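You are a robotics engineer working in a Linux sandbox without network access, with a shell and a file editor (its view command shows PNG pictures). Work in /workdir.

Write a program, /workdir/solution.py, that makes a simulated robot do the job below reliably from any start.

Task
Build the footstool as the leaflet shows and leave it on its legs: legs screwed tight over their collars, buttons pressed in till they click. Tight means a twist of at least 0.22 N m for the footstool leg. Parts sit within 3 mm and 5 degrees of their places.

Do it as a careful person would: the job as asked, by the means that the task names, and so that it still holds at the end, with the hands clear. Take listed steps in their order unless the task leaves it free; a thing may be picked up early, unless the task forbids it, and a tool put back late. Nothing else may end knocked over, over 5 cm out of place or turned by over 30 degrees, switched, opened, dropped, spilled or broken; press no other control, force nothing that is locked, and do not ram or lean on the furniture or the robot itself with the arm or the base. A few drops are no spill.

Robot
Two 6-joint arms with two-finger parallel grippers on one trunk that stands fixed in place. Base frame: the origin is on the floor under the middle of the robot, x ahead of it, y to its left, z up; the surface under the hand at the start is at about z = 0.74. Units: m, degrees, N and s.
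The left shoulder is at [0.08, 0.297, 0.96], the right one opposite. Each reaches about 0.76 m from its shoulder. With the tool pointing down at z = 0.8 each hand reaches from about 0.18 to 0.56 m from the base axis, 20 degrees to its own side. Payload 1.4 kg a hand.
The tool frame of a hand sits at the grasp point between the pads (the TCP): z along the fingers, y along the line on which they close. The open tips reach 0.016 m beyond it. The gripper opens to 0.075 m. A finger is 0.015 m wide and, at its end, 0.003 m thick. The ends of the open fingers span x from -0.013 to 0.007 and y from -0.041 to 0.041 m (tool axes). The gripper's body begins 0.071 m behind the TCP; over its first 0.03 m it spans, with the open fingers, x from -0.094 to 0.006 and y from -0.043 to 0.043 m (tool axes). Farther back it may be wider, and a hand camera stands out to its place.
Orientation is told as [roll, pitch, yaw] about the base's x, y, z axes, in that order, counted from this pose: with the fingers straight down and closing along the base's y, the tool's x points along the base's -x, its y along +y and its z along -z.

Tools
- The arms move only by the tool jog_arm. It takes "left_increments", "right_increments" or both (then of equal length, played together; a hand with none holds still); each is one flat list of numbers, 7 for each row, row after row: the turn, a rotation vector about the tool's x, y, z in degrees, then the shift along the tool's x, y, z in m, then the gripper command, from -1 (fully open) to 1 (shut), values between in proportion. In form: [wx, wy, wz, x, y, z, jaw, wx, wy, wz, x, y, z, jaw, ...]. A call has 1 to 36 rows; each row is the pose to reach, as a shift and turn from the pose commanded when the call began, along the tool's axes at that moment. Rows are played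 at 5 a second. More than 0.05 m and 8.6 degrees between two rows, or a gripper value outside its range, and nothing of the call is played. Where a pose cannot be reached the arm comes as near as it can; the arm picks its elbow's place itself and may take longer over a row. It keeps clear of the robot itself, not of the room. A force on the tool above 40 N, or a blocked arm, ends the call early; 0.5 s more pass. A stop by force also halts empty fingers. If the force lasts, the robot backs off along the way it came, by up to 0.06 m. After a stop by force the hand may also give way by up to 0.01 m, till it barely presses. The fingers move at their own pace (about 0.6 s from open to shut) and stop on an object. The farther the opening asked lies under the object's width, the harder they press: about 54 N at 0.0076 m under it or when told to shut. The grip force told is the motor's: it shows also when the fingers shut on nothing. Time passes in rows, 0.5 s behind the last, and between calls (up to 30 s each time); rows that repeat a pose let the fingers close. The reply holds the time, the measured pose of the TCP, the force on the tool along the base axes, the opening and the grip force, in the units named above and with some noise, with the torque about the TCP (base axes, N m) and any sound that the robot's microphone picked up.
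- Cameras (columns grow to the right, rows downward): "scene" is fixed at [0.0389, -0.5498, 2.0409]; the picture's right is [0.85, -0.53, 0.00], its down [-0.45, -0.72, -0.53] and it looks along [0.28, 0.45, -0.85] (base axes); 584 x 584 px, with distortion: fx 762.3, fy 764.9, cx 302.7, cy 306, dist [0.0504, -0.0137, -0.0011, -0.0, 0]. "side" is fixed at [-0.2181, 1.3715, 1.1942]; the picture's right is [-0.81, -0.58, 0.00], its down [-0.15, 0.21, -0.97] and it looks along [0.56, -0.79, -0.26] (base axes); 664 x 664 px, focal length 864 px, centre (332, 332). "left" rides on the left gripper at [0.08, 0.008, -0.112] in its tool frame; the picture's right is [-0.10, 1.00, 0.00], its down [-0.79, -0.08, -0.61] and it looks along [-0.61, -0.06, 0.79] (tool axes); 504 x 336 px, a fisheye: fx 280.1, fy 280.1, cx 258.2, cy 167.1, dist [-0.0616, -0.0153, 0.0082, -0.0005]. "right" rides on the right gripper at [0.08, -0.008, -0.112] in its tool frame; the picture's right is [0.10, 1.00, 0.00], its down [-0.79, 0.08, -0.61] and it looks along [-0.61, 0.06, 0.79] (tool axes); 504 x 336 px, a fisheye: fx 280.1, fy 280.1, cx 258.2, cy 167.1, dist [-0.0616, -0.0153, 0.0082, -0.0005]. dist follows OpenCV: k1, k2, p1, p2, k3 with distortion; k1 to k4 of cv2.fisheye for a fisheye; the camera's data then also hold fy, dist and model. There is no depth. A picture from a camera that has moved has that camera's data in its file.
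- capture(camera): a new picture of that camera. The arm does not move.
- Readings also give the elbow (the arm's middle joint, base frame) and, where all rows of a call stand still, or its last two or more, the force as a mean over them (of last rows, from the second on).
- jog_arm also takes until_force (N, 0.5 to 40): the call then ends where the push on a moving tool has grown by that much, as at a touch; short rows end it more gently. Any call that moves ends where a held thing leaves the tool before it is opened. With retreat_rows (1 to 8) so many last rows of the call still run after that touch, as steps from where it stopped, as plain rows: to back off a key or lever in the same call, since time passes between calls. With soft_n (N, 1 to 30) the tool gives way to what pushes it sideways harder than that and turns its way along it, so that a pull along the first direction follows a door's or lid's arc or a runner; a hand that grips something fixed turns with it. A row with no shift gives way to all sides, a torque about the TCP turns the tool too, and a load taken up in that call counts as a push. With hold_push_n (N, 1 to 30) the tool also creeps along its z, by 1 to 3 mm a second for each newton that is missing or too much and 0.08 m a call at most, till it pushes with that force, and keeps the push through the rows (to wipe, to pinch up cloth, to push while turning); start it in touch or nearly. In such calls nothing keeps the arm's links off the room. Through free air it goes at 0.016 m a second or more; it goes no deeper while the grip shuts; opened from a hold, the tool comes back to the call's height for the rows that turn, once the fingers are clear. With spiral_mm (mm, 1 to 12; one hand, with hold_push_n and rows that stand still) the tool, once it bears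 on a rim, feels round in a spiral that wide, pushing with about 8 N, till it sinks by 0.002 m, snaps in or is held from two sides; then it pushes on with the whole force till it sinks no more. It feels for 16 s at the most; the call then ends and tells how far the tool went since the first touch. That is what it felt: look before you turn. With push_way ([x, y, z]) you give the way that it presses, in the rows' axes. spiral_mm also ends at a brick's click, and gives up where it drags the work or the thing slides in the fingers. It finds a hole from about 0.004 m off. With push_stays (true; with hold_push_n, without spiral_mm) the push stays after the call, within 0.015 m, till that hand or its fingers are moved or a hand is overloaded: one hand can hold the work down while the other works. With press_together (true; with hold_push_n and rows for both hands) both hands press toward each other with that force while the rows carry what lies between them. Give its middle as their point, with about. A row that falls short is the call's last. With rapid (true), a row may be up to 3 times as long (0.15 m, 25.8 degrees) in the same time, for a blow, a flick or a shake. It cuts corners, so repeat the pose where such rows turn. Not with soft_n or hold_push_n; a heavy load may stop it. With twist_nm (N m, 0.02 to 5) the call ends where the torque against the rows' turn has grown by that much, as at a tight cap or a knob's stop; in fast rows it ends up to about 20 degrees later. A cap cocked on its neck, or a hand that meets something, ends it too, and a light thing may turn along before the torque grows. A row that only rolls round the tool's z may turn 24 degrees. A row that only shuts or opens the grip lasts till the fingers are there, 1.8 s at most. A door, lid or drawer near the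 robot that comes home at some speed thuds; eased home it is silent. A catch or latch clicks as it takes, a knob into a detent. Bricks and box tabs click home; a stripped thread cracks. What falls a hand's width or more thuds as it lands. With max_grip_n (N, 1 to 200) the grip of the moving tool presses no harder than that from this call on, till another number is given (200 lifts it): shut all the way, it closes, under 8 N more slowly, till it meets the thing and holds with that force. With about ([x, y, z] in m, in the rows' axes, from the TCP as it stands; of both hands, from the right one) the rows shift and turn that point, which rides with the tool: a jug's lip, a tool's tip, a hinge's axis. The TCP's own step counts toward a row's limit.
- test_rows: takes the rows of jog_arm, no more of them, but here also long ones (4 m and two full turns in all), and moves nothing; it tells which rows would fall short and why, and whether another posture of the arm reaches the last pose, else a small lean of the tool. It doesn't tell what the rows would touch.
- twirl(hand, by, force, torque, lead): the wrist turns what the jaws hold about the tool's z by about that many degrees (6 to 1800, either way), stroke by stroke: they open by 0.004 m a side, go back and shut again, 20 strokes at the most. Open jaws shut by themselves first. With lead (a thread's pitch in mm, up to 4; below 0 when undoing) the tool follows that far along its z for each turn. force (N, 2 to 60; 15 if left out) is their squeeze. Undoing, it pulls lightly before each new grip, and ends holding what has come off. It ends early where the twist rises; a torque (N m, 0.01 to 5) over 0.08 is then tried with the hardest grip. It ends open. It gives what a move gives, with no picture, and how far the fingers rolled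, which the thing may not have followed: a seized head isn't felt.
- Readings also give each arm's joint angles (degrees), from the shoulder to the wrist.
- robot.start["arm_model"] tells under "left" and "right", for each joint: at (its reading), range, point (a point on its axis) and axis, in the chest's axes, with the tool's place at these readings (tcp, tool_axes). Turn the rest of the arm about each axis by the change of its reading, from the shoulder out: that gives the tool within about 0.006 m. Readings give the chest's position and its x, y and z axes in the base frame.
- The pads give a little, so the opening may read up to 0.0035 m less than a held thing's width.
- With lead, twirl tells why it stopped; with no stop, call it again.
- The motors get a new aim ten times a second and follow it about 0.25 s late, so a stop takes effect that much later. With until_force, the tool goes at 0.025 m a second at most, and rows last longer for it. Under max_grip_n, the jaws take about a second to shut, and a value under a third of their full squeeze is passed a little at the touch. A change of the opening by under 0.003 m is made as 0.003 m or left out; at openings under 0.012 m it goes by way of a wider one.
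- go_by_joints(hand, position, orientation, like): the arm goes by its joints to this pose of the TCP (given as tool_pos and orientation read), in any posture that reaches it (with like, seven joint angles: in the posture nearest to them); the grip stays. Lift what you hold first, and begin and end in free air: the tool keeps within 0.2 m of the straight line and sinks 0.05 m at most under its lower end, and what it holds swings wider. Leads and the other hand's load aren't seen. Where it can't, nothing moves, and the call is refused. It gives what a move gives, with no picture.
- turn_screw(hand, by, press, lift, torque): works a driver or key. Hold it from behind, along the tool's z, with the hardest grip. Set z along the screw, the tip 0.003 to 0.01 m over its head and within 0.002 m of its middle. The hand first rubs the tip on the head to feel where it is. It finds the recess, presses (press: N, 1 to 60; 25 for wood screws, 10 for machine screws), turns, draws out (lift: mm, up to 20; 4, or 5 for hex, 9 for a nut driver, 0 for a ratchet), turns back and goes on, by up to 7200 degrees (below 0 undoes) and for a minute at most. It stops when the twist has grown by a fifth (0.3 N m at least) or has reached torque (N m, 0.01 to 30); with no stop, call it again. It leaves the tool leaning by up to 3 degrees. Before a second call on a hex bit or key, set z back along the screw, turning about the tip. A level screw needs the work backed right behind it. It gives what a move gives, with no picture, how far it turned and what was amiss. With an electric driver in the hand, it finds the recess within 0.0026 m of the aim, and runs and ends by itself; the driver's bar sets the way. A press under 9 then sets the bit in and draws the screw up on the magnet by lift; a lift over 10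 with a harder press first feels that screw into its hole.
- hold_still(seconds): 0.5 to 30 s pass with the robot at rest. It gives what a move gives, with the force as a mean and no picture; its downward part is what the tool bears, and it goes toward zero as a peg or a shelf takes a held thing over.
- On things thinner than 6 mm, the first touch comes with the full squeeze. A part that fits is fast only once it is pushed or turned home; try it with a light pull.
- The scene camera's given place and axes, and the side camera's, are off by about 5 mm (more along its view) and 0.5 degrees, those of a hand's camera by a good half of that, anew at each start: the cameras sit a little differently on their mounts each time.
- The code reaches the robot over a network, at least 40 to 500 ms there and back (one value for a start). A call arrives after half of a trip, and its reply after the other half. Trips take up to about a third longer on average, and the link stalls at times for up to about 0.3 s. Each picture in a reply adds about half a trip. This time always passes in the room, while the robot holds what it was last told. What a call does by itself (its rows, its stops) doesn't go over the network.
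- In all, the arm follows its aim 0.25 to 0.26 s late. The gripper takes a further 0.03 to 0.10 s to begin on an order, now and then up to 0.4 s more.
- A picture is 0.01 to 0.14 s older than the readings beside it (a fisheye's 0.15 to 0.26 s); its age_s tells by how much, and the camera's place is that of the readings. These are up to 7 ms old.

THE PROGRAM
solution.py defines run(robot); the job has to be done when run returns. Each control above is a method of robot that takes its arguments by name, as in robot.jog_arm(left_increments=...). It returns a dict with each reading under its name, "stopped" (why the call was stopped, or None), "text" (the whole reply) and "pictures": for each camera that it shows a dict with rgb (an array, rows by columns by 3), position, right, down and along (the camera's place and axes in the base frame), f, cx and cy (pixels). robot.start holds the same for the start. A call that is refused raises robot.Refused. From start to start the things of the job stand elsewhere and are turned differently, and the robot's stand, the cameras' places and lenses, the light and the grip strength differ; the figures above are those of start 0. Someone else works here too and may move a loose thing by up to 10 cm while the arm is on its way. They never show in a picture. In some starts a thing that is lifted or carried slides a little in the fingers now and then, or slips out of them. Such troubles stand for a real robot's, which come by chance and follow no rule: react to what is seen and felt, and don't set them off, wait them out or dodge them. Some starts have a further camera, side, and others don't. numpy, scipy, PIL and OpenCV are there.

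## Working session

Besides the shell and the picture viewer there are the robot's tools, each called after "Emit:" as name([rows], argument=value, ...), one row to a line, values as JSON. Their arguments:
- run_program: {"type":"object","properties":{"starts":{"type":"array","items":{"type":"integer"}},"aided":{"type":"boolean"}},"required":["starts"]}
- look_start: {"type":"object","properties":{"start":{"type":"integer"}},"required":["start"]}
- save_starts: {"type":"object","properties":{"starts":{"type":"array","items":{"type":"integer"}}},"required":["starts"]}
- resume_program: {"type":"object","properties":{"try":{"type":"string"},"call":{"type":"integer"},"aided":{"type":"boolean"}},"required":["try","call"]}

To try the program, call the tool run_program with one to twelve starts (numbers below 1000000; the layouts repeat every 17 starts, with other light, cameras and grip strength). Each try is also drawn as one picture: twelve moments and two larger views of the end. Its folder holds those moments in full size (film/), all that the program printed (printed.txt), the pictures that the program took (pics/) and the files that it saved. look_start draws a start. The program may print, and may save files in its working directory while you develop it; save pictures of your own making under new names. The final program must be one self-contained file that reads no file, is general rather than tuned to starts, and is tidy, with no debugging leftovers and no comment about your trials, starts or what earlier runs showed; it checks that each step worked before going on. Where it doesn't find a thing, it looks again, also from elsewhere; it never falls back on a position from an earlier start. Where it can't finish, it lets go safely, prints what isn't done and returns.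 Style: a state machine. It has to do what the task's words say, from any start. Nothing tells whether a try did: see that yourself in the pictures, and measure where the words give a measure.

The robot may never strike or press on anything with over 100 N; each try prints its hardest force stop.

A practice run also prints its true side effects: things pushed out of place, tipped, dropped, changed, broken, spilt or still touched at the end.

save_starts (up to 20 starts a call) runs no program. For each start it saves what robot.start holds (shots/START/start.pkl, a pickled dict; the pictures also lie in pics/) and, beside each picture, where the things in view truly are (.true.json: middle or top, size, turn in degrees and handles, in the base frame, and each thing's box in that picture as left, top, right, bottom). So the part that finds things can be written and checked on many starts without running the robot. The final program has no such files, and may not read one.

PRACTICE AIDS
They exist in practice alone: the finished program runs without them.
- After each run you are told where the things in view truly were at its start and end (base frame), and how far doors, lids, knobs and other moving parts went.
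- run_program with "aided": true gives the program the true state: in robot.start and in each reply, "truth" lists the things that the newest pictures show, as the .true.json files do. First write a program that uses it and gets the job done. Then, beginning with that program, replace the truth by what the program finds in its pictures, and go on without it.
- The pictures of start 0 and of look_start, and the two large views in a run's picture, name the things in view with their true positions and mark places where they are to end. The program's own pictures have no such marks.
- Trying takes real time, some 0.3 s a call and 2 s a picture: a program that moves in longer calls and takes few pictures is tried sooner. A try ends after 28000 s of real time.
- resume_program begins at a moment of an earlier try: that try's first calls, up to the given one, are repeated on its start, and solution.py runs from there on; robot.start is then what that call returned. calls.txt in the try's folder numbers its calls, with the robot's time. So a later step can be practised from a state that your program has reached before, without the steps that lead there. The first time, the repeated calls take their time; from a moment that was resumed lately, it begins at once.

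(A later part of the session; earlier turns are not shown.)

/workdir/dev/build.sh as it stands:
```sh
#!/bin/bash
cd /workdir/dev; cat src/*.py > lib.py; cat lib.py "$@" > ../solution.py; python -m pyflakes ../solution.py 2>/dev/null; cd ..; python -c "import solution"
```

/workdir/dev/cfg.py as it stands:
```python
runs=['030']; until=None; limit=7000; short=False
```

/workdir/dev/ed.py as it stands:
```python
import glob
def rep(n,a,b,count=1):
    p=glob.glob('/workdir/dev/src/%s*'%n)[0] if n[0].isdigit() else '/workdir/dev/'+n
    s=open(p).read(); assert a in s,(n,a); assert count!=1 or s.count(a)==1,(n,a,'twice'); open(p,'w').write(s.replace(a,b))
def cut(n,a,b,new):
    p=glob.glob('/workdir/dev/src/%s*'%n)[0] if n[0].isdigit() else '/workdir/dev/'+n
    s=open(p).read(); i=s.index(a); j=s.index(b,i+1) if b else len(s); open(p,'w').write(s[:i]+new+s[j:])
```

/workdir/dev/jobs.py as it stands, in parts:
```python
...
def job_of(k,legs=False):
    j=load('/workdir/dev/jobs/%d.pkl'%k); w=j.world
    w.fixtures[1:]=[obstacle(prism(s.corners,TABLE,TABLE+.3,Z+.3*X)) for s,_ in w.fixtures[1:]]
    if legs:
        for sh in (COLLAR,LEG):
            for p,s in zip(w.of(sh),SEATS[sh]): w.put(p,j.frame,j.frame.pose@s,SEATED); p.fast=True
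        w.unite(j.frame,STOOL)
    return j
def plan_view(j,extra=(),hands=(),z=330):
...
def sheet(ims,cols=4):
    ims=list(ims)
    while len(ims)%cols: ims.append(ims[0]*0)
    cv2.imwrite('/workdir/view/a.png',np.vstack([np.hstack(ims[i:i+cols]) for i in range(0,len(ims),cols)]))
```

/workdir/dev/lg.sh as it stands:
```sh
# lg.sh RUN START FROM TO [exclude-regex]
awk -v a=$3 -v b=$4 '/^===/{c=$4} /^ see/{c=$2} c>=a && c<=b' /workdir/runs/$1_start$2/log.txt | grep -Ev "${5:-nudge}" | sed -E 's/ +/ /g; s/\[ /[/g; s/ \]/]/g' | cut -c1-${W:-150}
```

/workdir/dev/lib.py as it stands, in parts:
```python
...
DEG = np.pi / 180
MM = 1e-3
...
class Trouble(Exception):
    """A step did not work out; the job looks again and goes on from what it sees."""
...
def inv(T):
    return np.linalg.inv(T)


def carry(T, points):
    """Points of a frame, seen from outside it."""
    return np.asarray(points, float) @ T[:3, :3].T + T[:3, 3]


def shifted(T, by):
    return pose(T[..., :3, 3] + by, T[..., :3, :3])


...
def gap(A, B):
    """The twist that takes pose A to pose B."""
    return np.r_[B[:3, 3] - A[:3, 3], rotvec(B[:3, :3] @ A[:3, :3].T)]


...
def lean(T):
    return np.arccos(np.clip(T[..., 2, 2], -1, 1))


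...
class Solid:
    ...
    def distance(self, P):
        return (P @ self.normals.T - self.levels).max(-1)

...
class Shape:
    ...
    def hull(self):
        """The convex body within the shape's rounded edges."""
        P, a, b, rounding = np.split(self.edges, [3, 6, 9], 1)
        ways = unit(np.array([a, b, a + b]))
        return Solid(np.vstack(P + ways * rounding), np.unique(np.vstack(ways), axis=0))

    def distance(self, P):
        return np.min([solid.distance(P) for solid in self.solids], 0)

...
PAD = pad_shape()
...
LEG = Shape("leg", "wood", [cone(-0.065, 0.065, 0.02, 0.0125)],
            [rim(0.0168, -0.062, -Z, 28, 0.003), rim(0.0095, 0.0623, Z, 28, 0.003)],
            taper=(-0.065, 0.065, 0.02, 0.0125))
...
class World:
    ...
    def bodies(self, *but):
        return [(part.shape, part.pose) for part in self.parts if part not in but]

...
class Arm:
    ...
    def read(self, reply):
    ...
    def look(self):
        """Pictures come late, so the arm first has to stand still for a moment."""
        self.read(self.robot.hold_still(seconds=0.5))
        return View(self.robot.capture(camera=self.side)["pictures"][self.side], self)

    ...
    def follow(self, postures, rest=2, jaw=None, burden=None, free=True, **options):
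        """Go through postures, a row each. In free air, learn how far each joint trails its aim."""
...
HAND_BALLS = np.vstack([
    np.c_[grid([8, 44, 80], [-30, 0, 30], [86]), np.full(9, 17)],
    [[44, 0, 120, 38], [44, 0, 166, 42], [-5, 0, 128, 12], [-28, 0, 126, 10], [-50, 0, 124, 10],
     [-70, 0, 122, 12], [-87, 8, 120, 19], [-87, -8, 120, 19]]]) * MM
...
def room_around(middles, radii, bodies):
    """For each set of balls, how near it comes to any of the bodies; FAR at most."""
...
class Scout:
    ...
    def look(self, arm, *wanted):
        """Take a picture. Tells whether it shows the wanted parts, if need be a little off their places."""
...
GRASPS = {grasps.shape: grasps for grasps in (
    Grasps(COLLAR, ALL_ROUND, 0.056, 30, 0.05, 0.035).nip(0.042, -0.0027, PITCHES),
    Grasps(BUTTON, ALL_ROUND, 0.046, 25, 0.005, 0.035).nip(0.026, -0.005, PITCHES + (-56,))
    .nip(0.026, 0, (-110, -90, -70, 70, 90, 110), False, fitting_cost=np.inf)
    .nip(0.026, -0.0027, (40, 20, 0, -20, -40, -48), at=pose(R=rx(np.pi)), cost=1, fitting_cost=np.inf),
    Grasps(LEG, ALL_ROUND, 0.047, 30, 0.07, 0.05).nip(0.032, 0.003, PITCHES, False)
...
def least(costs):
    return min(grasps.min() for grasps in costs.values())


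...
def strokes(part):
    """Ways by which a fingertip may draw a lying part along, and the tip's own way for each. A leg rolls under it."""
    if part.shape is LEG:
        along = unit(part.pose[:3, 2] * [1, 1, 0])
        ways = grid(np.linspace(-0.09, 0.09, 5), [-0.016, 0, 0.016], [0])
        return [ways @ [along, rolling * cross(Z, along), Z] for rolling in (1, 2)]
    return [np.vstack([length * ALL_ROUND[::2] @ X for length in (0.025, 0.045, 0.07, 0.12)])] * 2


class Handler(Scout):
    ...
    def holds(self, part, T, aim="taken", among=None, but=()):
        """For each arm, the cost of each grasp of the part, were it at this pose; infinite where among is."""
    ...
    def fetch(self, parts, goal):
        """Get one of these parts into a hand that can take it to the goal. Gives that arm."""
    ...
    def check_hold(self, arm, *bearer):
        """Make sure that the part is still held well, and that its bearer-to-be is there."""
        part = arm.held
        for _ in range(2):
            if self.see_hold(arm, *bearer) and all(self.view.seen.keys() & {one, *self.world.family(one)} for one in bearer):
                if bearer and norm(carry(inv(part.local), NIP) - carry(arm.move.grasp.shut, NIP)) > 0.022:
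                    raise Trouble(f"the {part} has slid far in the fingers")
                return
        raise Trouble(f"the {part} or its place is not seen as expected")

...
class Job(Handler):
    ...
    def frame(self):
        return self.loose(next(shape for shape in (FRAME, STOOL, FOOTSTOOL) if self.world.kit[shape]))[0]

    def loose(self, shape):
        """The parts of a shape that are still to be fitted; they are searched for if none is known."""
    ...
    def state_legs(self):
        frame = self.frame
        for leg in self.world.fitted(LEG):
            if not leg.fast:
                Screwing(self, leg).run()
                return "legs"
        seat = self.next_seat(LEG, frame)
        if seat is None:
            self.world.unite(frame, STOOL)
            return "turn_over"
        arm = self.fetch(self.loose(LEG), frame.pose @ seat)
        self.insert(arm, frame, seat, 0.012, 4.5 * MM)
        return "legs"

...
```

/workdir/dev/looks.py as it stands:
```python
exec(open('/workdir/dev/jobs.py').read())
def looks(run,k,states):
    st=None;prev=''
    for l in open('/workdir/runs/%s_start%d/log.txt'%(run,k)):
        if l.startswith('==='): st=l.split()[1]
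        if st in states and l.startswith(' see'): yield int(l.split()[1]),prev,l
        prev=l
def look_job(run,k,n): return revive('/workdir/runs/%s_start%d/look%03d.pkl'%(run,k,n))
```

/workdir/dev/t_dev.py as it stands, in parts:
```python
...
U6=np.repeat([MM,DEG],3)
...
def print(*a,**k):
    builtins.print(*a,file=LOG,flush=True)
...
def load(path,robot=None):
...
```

```bash
cd /workdir/dev; grep -A14 "== turn_over" /tmp/dry9.txt | cut -c1-150;  grep "^shift stool\|^shift pad\|fetch pad\|^rest" ../runs/030_start26/log.txt | cut -c1-120; cat > /tmp/t1.py <<'E'
exec(open('/workdir/dev/looks.py').read())
j,st=load(glob.glob('/workdir/runs/030_start17/state_608_*')[0])
p=j.loose(LEG)[0]
print(least(j.holds(p,p.pose)))
for way,stroke in zip(*strokes(p)):
    path = carry(p.pose, p.shape.skin) + np.linspace(0.3, 1, 6)[:, None, None] * way + 3 * MM * Z
    print(way,room_around(path, np.zeros(1), j.world.bodies(p))/MM,least(j.holds(p, shifted(p.pose, way))))
sheet([plan_view(j,z=500),plan_view(job_of(9),z=500)],2)
E
python /tmp/t1.py
```

```text
== turn_over cpu 10 t 745
shift stool at [0.403, 0.226, 0.752] left cost 2.9 pitch 170 [0.46 0.21 0.84] 45
shift stool at [0.464, 0.21, 0.841] left cost 23.4 pitch 90 [0.46 0.21 0.89] 30
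shift stool at [0.464, 0.21, 0.89] left cost 43.6 pitch 20 [0.44 0.23 0.89] 45
rest 33.135621775511304 [ 0.07  0.78  0.4  31.89]
== slats cpu 49 t 886
fetch slat at [0.376, 0.557, 0.8] left cost 0.4 pitch 20 False
fetch slat at [0.446, 0.596, 0.8] left cost 0.7 pitch 20 False
== pad cpu 49 t 949
shift stool at [0.44, 0.234, 0.89] left cost 40.9 pitch 20 [0.44 0.31 0.89] 30
shift pad at [0.429, 0.586, 0.772] left cost 32.2 pitch 71 [0.58 0.62 0.77] 60
fetch pad at [0.584, 0.618, 0.772] left cost 7.8 pitch 74 False
== buttons cpu 57 t 1091
fetch button at [0.539, -0.018, 0.758] left cost 1.2 pitch 28 False
fetch button at [0.275, 0.72, 0.754] left cost 2.2 pitch 30 False
shift stool at [0.399, 0.225, 0.753] left cost 2.9 pitch 170 [0.49 0.23 0.84] 112
shift stool at [0.492, 0.23, 0.841] left cost 18.3 pitch 90 [0.46 0.23 0.89] 172
shift stool at [0.453, 0.224, 0.891] left cost 17.3 pitch 20 [0.42 0.26 0.89] 0
shift stool at [0.474, 0.244, 0.891] left cost 20.0 pitch 40 [0.42 0.26 0.89] 0
rest 13.294774250849603 [ 0.14  0.79  0.58 11.79]
fetch pad at [0.43, 0.586, 0.773] left cost 11.8 pitch 74 False
fetch pad at [0.437, 0.575, 0.773] left cost 13.5 pitch 74 False
fetch pad at [0.451, 0.569, 0.772] left cost 14.7 pitch 74 False
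fetch pad at [0.453, 0.559, 0.773] left cost 13.3 pitch 74 False
inf
[0.09 0.01 0.  ] [-0.53 -1.98 -3.43 -4.87 -6.32 -7.77] inf
[ 0.09 -0.    0.  ] [4.26 5.05 5.84 6.63 7.41 8.2 ] inf
[ 0.09 -0.02  0.  ] [ 9.05 12.07 15.1  18.12 18.56 16.05] inf
[0.05 0.01 0.  ] [ -1.38  -3.22  -5.06  -6.9   -8.74 -10.34] inf
[ 0.04 -0.    0.  ] [3.41 3.81 4.2  4.6  4.99 5.39] inf
[ 0.04 -0.02  0.  ] [ 8.2  10.83 13.46 16.09 15.49 15.07] inf
[0.   0.02 0.  ] [ -2.22  -4.46  -6.69  -8.93 -10.92 -12.91] inf
[0. 0. 0.] [2.57 2.57 2.57 2.57 2.57 2.57] inf
[-0.   -0.02  0.  ] [ 7.36  9.59 11.83 14.06 14.4  12.16] inf
[-0.04  0.02  0.  ] [ -3.07  -5.7   -8.33 -10.71 -13.1  -15.48] inf
[-0.04  0.    0.  ] [ 1.72  1.33  0.93  0.54  0.39 -0.01] inf
[-0.05 -0.01  0.  ] [ 6.51  8.35 10.19 12.04 13.88 13.14] inf
[-0.09  0.02  0.  ] [ -3.91  -6.69  -9.72 -12.5  -15.28 -18.06] inf
[-0.09  0.    0.  ] [ 0.88  0.33 -0.46 -1.   -1.79 -2.33] inf
[-0.09 -0.01  0.  ] [ 5.67  7.36  8.81 10.25 11.94 13.39] inf
```

View /workdir/view/a.png

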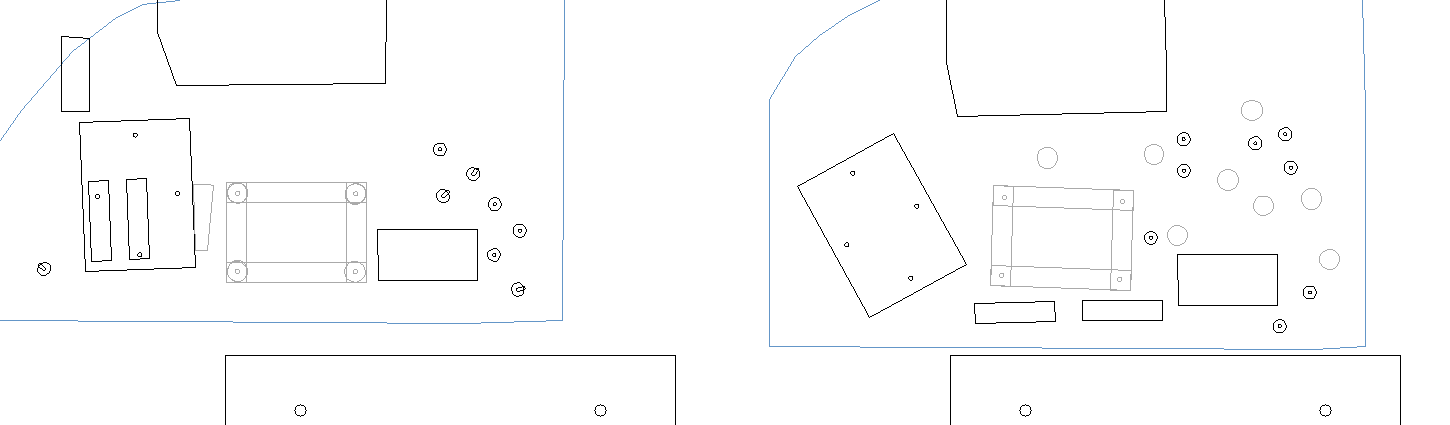

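```bash
cd /workdir/dev; python - <<'E'
from ed import *
rep('90',"""        arm = self.fetch(self.loose(LEG), frame.pose @ seat)
""","""        legs = self.loose(LEG)
        fallen = [leg for leg in legs if lean(leg.pose) > 20 * DEG and self.setbacks < 3]
        arm = self.fetch(fallen or legs, frame.pose @ seat)
""")
E
bash build.sh t_dev.py; grep "===" ../runs/030_start17/log.txt | grep -A2 "call 332"; cat > /tmp/t1.py <<'E'
exec(open('/workdir/dev/looks.py').read())
j=look_job('030',17,359)
p=[l for l in j.loose(LEG) if lean(l.pose)>1][0]
print(least(j.holds(p,p.pose)))
for way,stroke in zip(*strokes(p)): print(way,'%.1f'%least(j.holds(p, shifted(p.pose, way))),end='; ')
print()
for k in (9,5,6,8,10,13,14):
  j=load('/workdir/dev/jobs/%d_pad.pkl'%k); pad=j.loose(PAD)[0]; g=GRASPS[PAD]
  h=j.holds(pad,pad.pose,but=[j.frame]); a=min(h,key=lambda a:h[a].min())
  for i in np.argsort(h[a].min(1))[:6 if k==9 else 2]:
    T=g.all.open[i,0]
    print(k,a.side,'%.1f own %.1f'%(h[a][i].min(),g.costs[i]),T[:3,3],T[:3,2],'clear %.0f'%((PAD.hull().distance(carry(T,HAND_BALLS[:,:3]))-HAND_BALLS[:,3]).min()/MM))
E
python /tmp/t1.py
```

```text
=== legs call 332 t 545 cpu 29
=== legs call 377 t 642 cpu 53
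=== legs call 428 t 756 cpu 54
inf
[0.09 0.01 0.  ] inf; [ 0.09 -0.    0.  ] inf; [ 0.09 -0.02  0.  ] 4.3; [0.05 0.01 0.  ] inf; [ 0.04 -0.    0.  ] inf; [ 0.04 -0.02  0.  ] inf; [0.   0.02 0.  ] inf; [0. 0. 0.] inf; [-0.   -0.02  0.  ] inf; [-0.04  0.02  0.  ] inf; [-0.04  0.    0.  ] inf; [-0.05 -0.01  0.  ] inf; [-0.09  0.02  0.  ] inf; [-0.09  0.    0.  ] inf; [-0.09 -0.01  0.  ] inf; 
9 left 1.5 own 1.4 [ 0.05 -0.09  0.01] [-0.5  -0.82  0.28] clear 19
9 left 1.5 own 0.6 [-0.01 -0.09  0.01] [-0.5  -0.82  0.28] clear 19
9 left 2.4 own 1.4 [-0.07 -0.09  0.01] [-0.5  -0.82  0.28] clear 36
9 left 2.7 own 3.2 [-0.01 -0.09  0.01] [-0.34 -0.85  0.4 ] clear 35
9 left 3.0 own 4.2 [-0.01 -0.08  0.01] [-0.5  -0.78  0.37] clear 13
9 left 3.0 own 5.0 [ 0.05 -0.08  0.01] [-0.5  -0.78  0.37] clear 13
5 left 1.7 own 1.4 [ 0.05 -0.09  0.01] [-0.5  -0.82  0.28] clear 19
5 left 1.7 own 0.2 [-0.01 -0.09  0.01] [-0.34 -0.89  0.31] clear 40
6 right 2.5 own 1.1 [-0.13  0.    0.01] [-0.93  0.17  0.32] clear 45
6 right 3.1 own 1.9 [-0.13  0.06  0.01] [-0.93 -0.17  0.32] clear 30
8 left 1.2 own 1.4 [ 0.05 -0.09  0.01] [-0.5  -0.82  0.28] clear 19
8 left 1.2 own 0.6 [-0.01 -0.09  0.01] [-0.5  -0.82  0.28] clear 19
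10 left 0.9 own 0.2 [-0.01 -0.09  0.01] [-0.34 -0.89  0.31] clear 40
10 left 1.0 own 0.6 [-0.01 -0.09  0.01] [-0.5  -0.82  0.28] clear 19
13 left 2.6 own 2.1 [-0.13  0.07  0.01] [-0.89  0.34  0.31] clear 42
13 left 3.0 own 1.2 [-0.13  0.01  0.01] [-0.89  0.34  0.31] clear 40
14 left 1.0 own 0.6 [-0.01 -0.09  0.01] [-0.5  -0.82  0.28] clear 19
14 left 1.1 own 0.2 [-0.01 -0.09  0.01] [-0.34 -0.89  0.31] clear 40
```

```bash
cd /workdir/dev; python - <<'E'
from ed import *
rep('60',"np.linspace(-0.09, 0.09, 5), [-0.016","np.linspace(-0.135, 0.135, 7), [-0.016")
E
bash build.sh t_dev.py; cat > tlook.py <<'E'
exec(open('/workdir/dev/looks.py').read())
def keep_view(j,a): return a.pose
def log_view(job,a,before):
    v=job.view; print(N,gap(before,a.pose)[:3]/MM,' '.join('%s%s:%.2f/%.0f'%('' if t.ok else '!',p.shape.name.split()[-1][:3],t.match,getattr(t,'surprise',-1)) for p,t in v.traces.items() if not t.ok or t.surprise>25 or p.bearer in job.arms))
for N in sys.argv[2:]:
    k,n=map(int,N.split(':'))
    j=look_job(sys.argv[1],k,n); v=j.view; v.arm.look=lambda:v
    held=[x.held for x in j.arms if x.held]
    j.look(v.arm,*held)
    for p in held: print('   in hand',gap(inv(p.bearer.move.grasp.shut),p.local)/U6)
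E
python tlook.py 030 19:894 19:939 19:943 23:984 18:831 21:1001 29:80 19:109 $(ls ../runs/030_start29/look*.pkl | sed 's/.*look0*//;s/.pkl//' | sort -n | awk '$1>81&&$1<150{printf "29:%d ",$1}') 23:870 | cut -c1-150
```

```text
19:894 [-0.48  0.14 -0.55] pad:1.00/1
   in hand [-8.04 -2.3  13.06 -3.66  4.14 -0.28]
19:939 [-0.04  0.01 -0.08] pad:1.00/0
   in hand [-4.56 -2.68  9.92 -3.93  3.63 -0.31]
19:943 [ 0.68 -0.55 -0.38] pad:1.00/40
   in hand [-5.65 -6.69  9.88 -4.58  3.53 -1.64]
23:984 [-0.07  0.05  0.63] pad:0.95/1
   in hand [ 11.46   6.69 -29.71  -0.67 -11.47  -3.5 ]
18:831 [ 0.37 -0.79 -0.34] !but:0.07/-1 pad:0.93/1
   in hand [-3.   -6.18  4.46 -5.55  3.92  0.53]
21:1001 [-0.22  0.24 -0.06] pad:1.00/1
   in hand [-7.09 -2.13 11.47 -3.09  3.29 -0.21]
  found again frame at [0.509, 0.232, 0.753]
29:80 [ 0.3  -0.12  0.38] sla:0.91/1
   in hand [ 4.29 -0.35 -6.41 -2.07  1.73 -5.22]
  found again frame at [0.513, 0.328, 0.752]
19:109 [0.8  0.07 0.77] sla:0.97/4
   in hand [ 1.86  4.58 -8.78  4.83  1.7   4.58]
  found again frame at [0.515, 0.231, 0.753]
29:101 [0.17 0.19 0.13] 
  found again frame at [0.514, 0.231, 0.753]
29:103 [-0.24  0.09 -0.26] 
  found again frame at [0.514, 0.231, 0.753]
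29:105 [-0.05  0.39 -0.04] 
  found again frame at [0.514, 0.231, 0.753]
29:108 [-1.16  0.04  0.04] !but:0.48/-1
  found again frame at [0.515, 0.231, 0.753]
29:110 [0.97 0.13 0.3 ] 
  found again frame at [0.514, 0.23, 0.753]
29:112 [ 0.21  0.13 -0.07] 
29:114 [-0.01 -0.19 -0.41] !fra:0.51/-1 but:0.90/33
29:116 [-0.08 -0.08  0.32] 
29:118 [0.08 0.34 0.09] 
29:121 [-1.03 -0.23 -0.35] sla:1.00/30 !sla:0.14/-1
29:126 [-0.08  0.28  0.29] !sla:0.19/-1 sla:1.00/1
   in hand [-3.13  0.4   0.82 -0.32  0.49 -0.36]
29:128 [0.6  0.52 0.3 ] sla:0.98/0
   in hand [-3.26  0.5   0.94 -0.2   0.58 -0.41]
29:134 [0.1  0.09 0.46] 
29:138 [ 0.71  0.36 -0.76] !fra:0.77/108 !sla:0.11/-1 !but:0.33/-1
29:145 [-0.06 -0.36  0.11] !fra:0.53/-1 col:1.00/2
   in hand [ 1.55  0.31 -0.25 -0.2  -0.45  0.1 ]
29:147 [0.31 0.75 0.54] !fra:0.20/-1 col:0.91/1
   in hand [ 1.65  0.27 -0.6  -0.18 -0.11  0.09]
23:870 [0.32 0.41 0.28] !sto:0.35/-1 !but:0.45/-1 sla:0.93/1
   in hand [-0.41 -0.31 -1.1  -0.46 -0.38  0.65]
```

```bash
cd /workdir/dev; bash lg.sh 030 23 835 900 | cut -c1-170 | head -40; cat cfg.py
```

```text
 see 841 r [0.06 -0.04 0.04] sto:0.89/1
seen [-0.86 -2.08 34.27 -0.39 0.37 0.51]
 see 844 r [0.45 -0.97 1.37] sto:0.91/5
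put down [1.89 1.01 0.97 0.7 -0.56 -0.36] [-0.1 0.2 -5.9]
let down 12 [6.34 0.45 3.71 0.53 2.75 0.72] [-1.3 -2.3 2.2]
STOP ['time: 1822.6', "right hand out of reach, approached as far as the arm can: row 1 (row 1: the arm would meet the robot's body; short by 0.011 m 
turn_over: the right arm was stopped: out of reach
=== turn_over call 854 t 1824 cpu 81
rest 16.477956137201502 [0.95 1.89 1.82 11.82]
=== slats call 859 t 1844 cpu 94
fetch slat at [0.379, 0.434, 0.801] left cost 0.5 pitch 28 False
 see 863 l [-0.38 -0.29 -0.56] !sto:0.22/-1
grasp miss [1.17 1.46 0.64]
grip 0.0389 56.3
lifted [2.92 -0.15 38.21 0.26 -0.84 -0.03] [0.3 -0.2 -3.1] 0.0389 0.0389
 see 868 l [0.03 -0.23 -0.01] !sto:0.29/-1 sla:0.98/5
seen [1.21 -1.03 35.76 0.29 -1.52 0.1]
 see 870 l [0.32 0.41 0.28] !sto:0.36/-1 !but:0.45/-1 sla:0.93/1
 see 871 l [0.24 0.1 0.1] !sto:0.38/-1 sla:0.95/0
slats: the slat at [0.454, 0.045, 0.922] or its place is not seen as expected
=== slats call 872 t 1872 cpu 95
 see 876 l [0.1 -0.7 -0.09] sla:1.00/8
put down [1.09 -0.84 -0.28 -0.12 -0.12 -0.41] [-1.7 -0.7 0.8]
 see 882 l [0.12 0. 0.25] 
released [-0.02 0.43 -0.01 -0. 0.01 -0.05] 
fetch slat at [0.391, 0.356, 0.801] left cost 1.8 pitch 28 False
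 see 884 l [0.4 0.07 0.49] sto:0.83/37
grasp miss [-0.76 0.48 1.42]
grip 0.0389 56.9
lifted [3.15 0.18 38.33 0.15 -0.79 -0.] [-0.4 -0.6 -2.1] 0.0389 0.0389
 see 891 l [-0.17 -0.26 -0.47] sla:1.00/1
seen [2.39 -0.46 36.8 0.41 -1.64 0.01]
 see 893 l [0.16 0.03 -0.04] sto:0.90/43 sla:0.85/5
 see 895 l [-0.62 -0.26 -0.42] sla:1.00/2
in hand [-5.35 -0.3 -11.67] lean 0.3 [-2.03 -2.77 14.62] 
 feel [0.07 0.04 1.12] [0.2 -0.9 0.4] 
lowered [-0.15 0.16 0.56 0.72 -0.61 -0.35] [-0.6 0.1 0.9] 
runs=['030']; until=None; limit=7000; short=False
```

```bash
cd /workdir/dev; python - <<'E'
from ed import *
rep('60',"""        raise Trouble(f"the {part} or its place is not seen as expected")""","""        for one in self.view.missed.intersection(bearer):
            one.misses += 1
        raise Trouble(f"the {part} or its place is not seen as expected")""")
E
echo "runs=['031']; until=None; limit=5800; short=False" > cfg.py; bash build.sh t_dev.py; rm -rf src_031; cp -r src src_031; python - <<'E'
exec(open('/workdir/dev/looks.py').read())
import types
j,st=load(glob.glob('/workdir/runs/030_start25/state_818_*')[0])
a=j.arms[1]
def jog(**k): r=dict(a.reply); r['stopped']=None; r['text']=''; print(len(list(k.values())[0])//7); return r
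a.robot=types.SimpleNamespace(jog_arm=jog,Refused=FloatingPointError); a.in_step=True
p=a.posture
a.follow([p+np.array([0,-1,1,-1,1,0])*DEG*i for i in range(1,5)]); print((a.aim-a.q)/DEG)
a.follow([p+np.array([0,1,-1,-1,1,0])*DEG*i for i in range(1,5)]); print((a.aim-a.q)/DEG)
E
python -m pyflakes lib.py 2>&1 | head
```

```text
8
[ -0.03  -9.06   2.2  -12.28  13.15  -3.32]
6
[ -0.03   0.25  -7.07 -13.45  14.22  -3.37]
python3.13: No module named pyflakes
```

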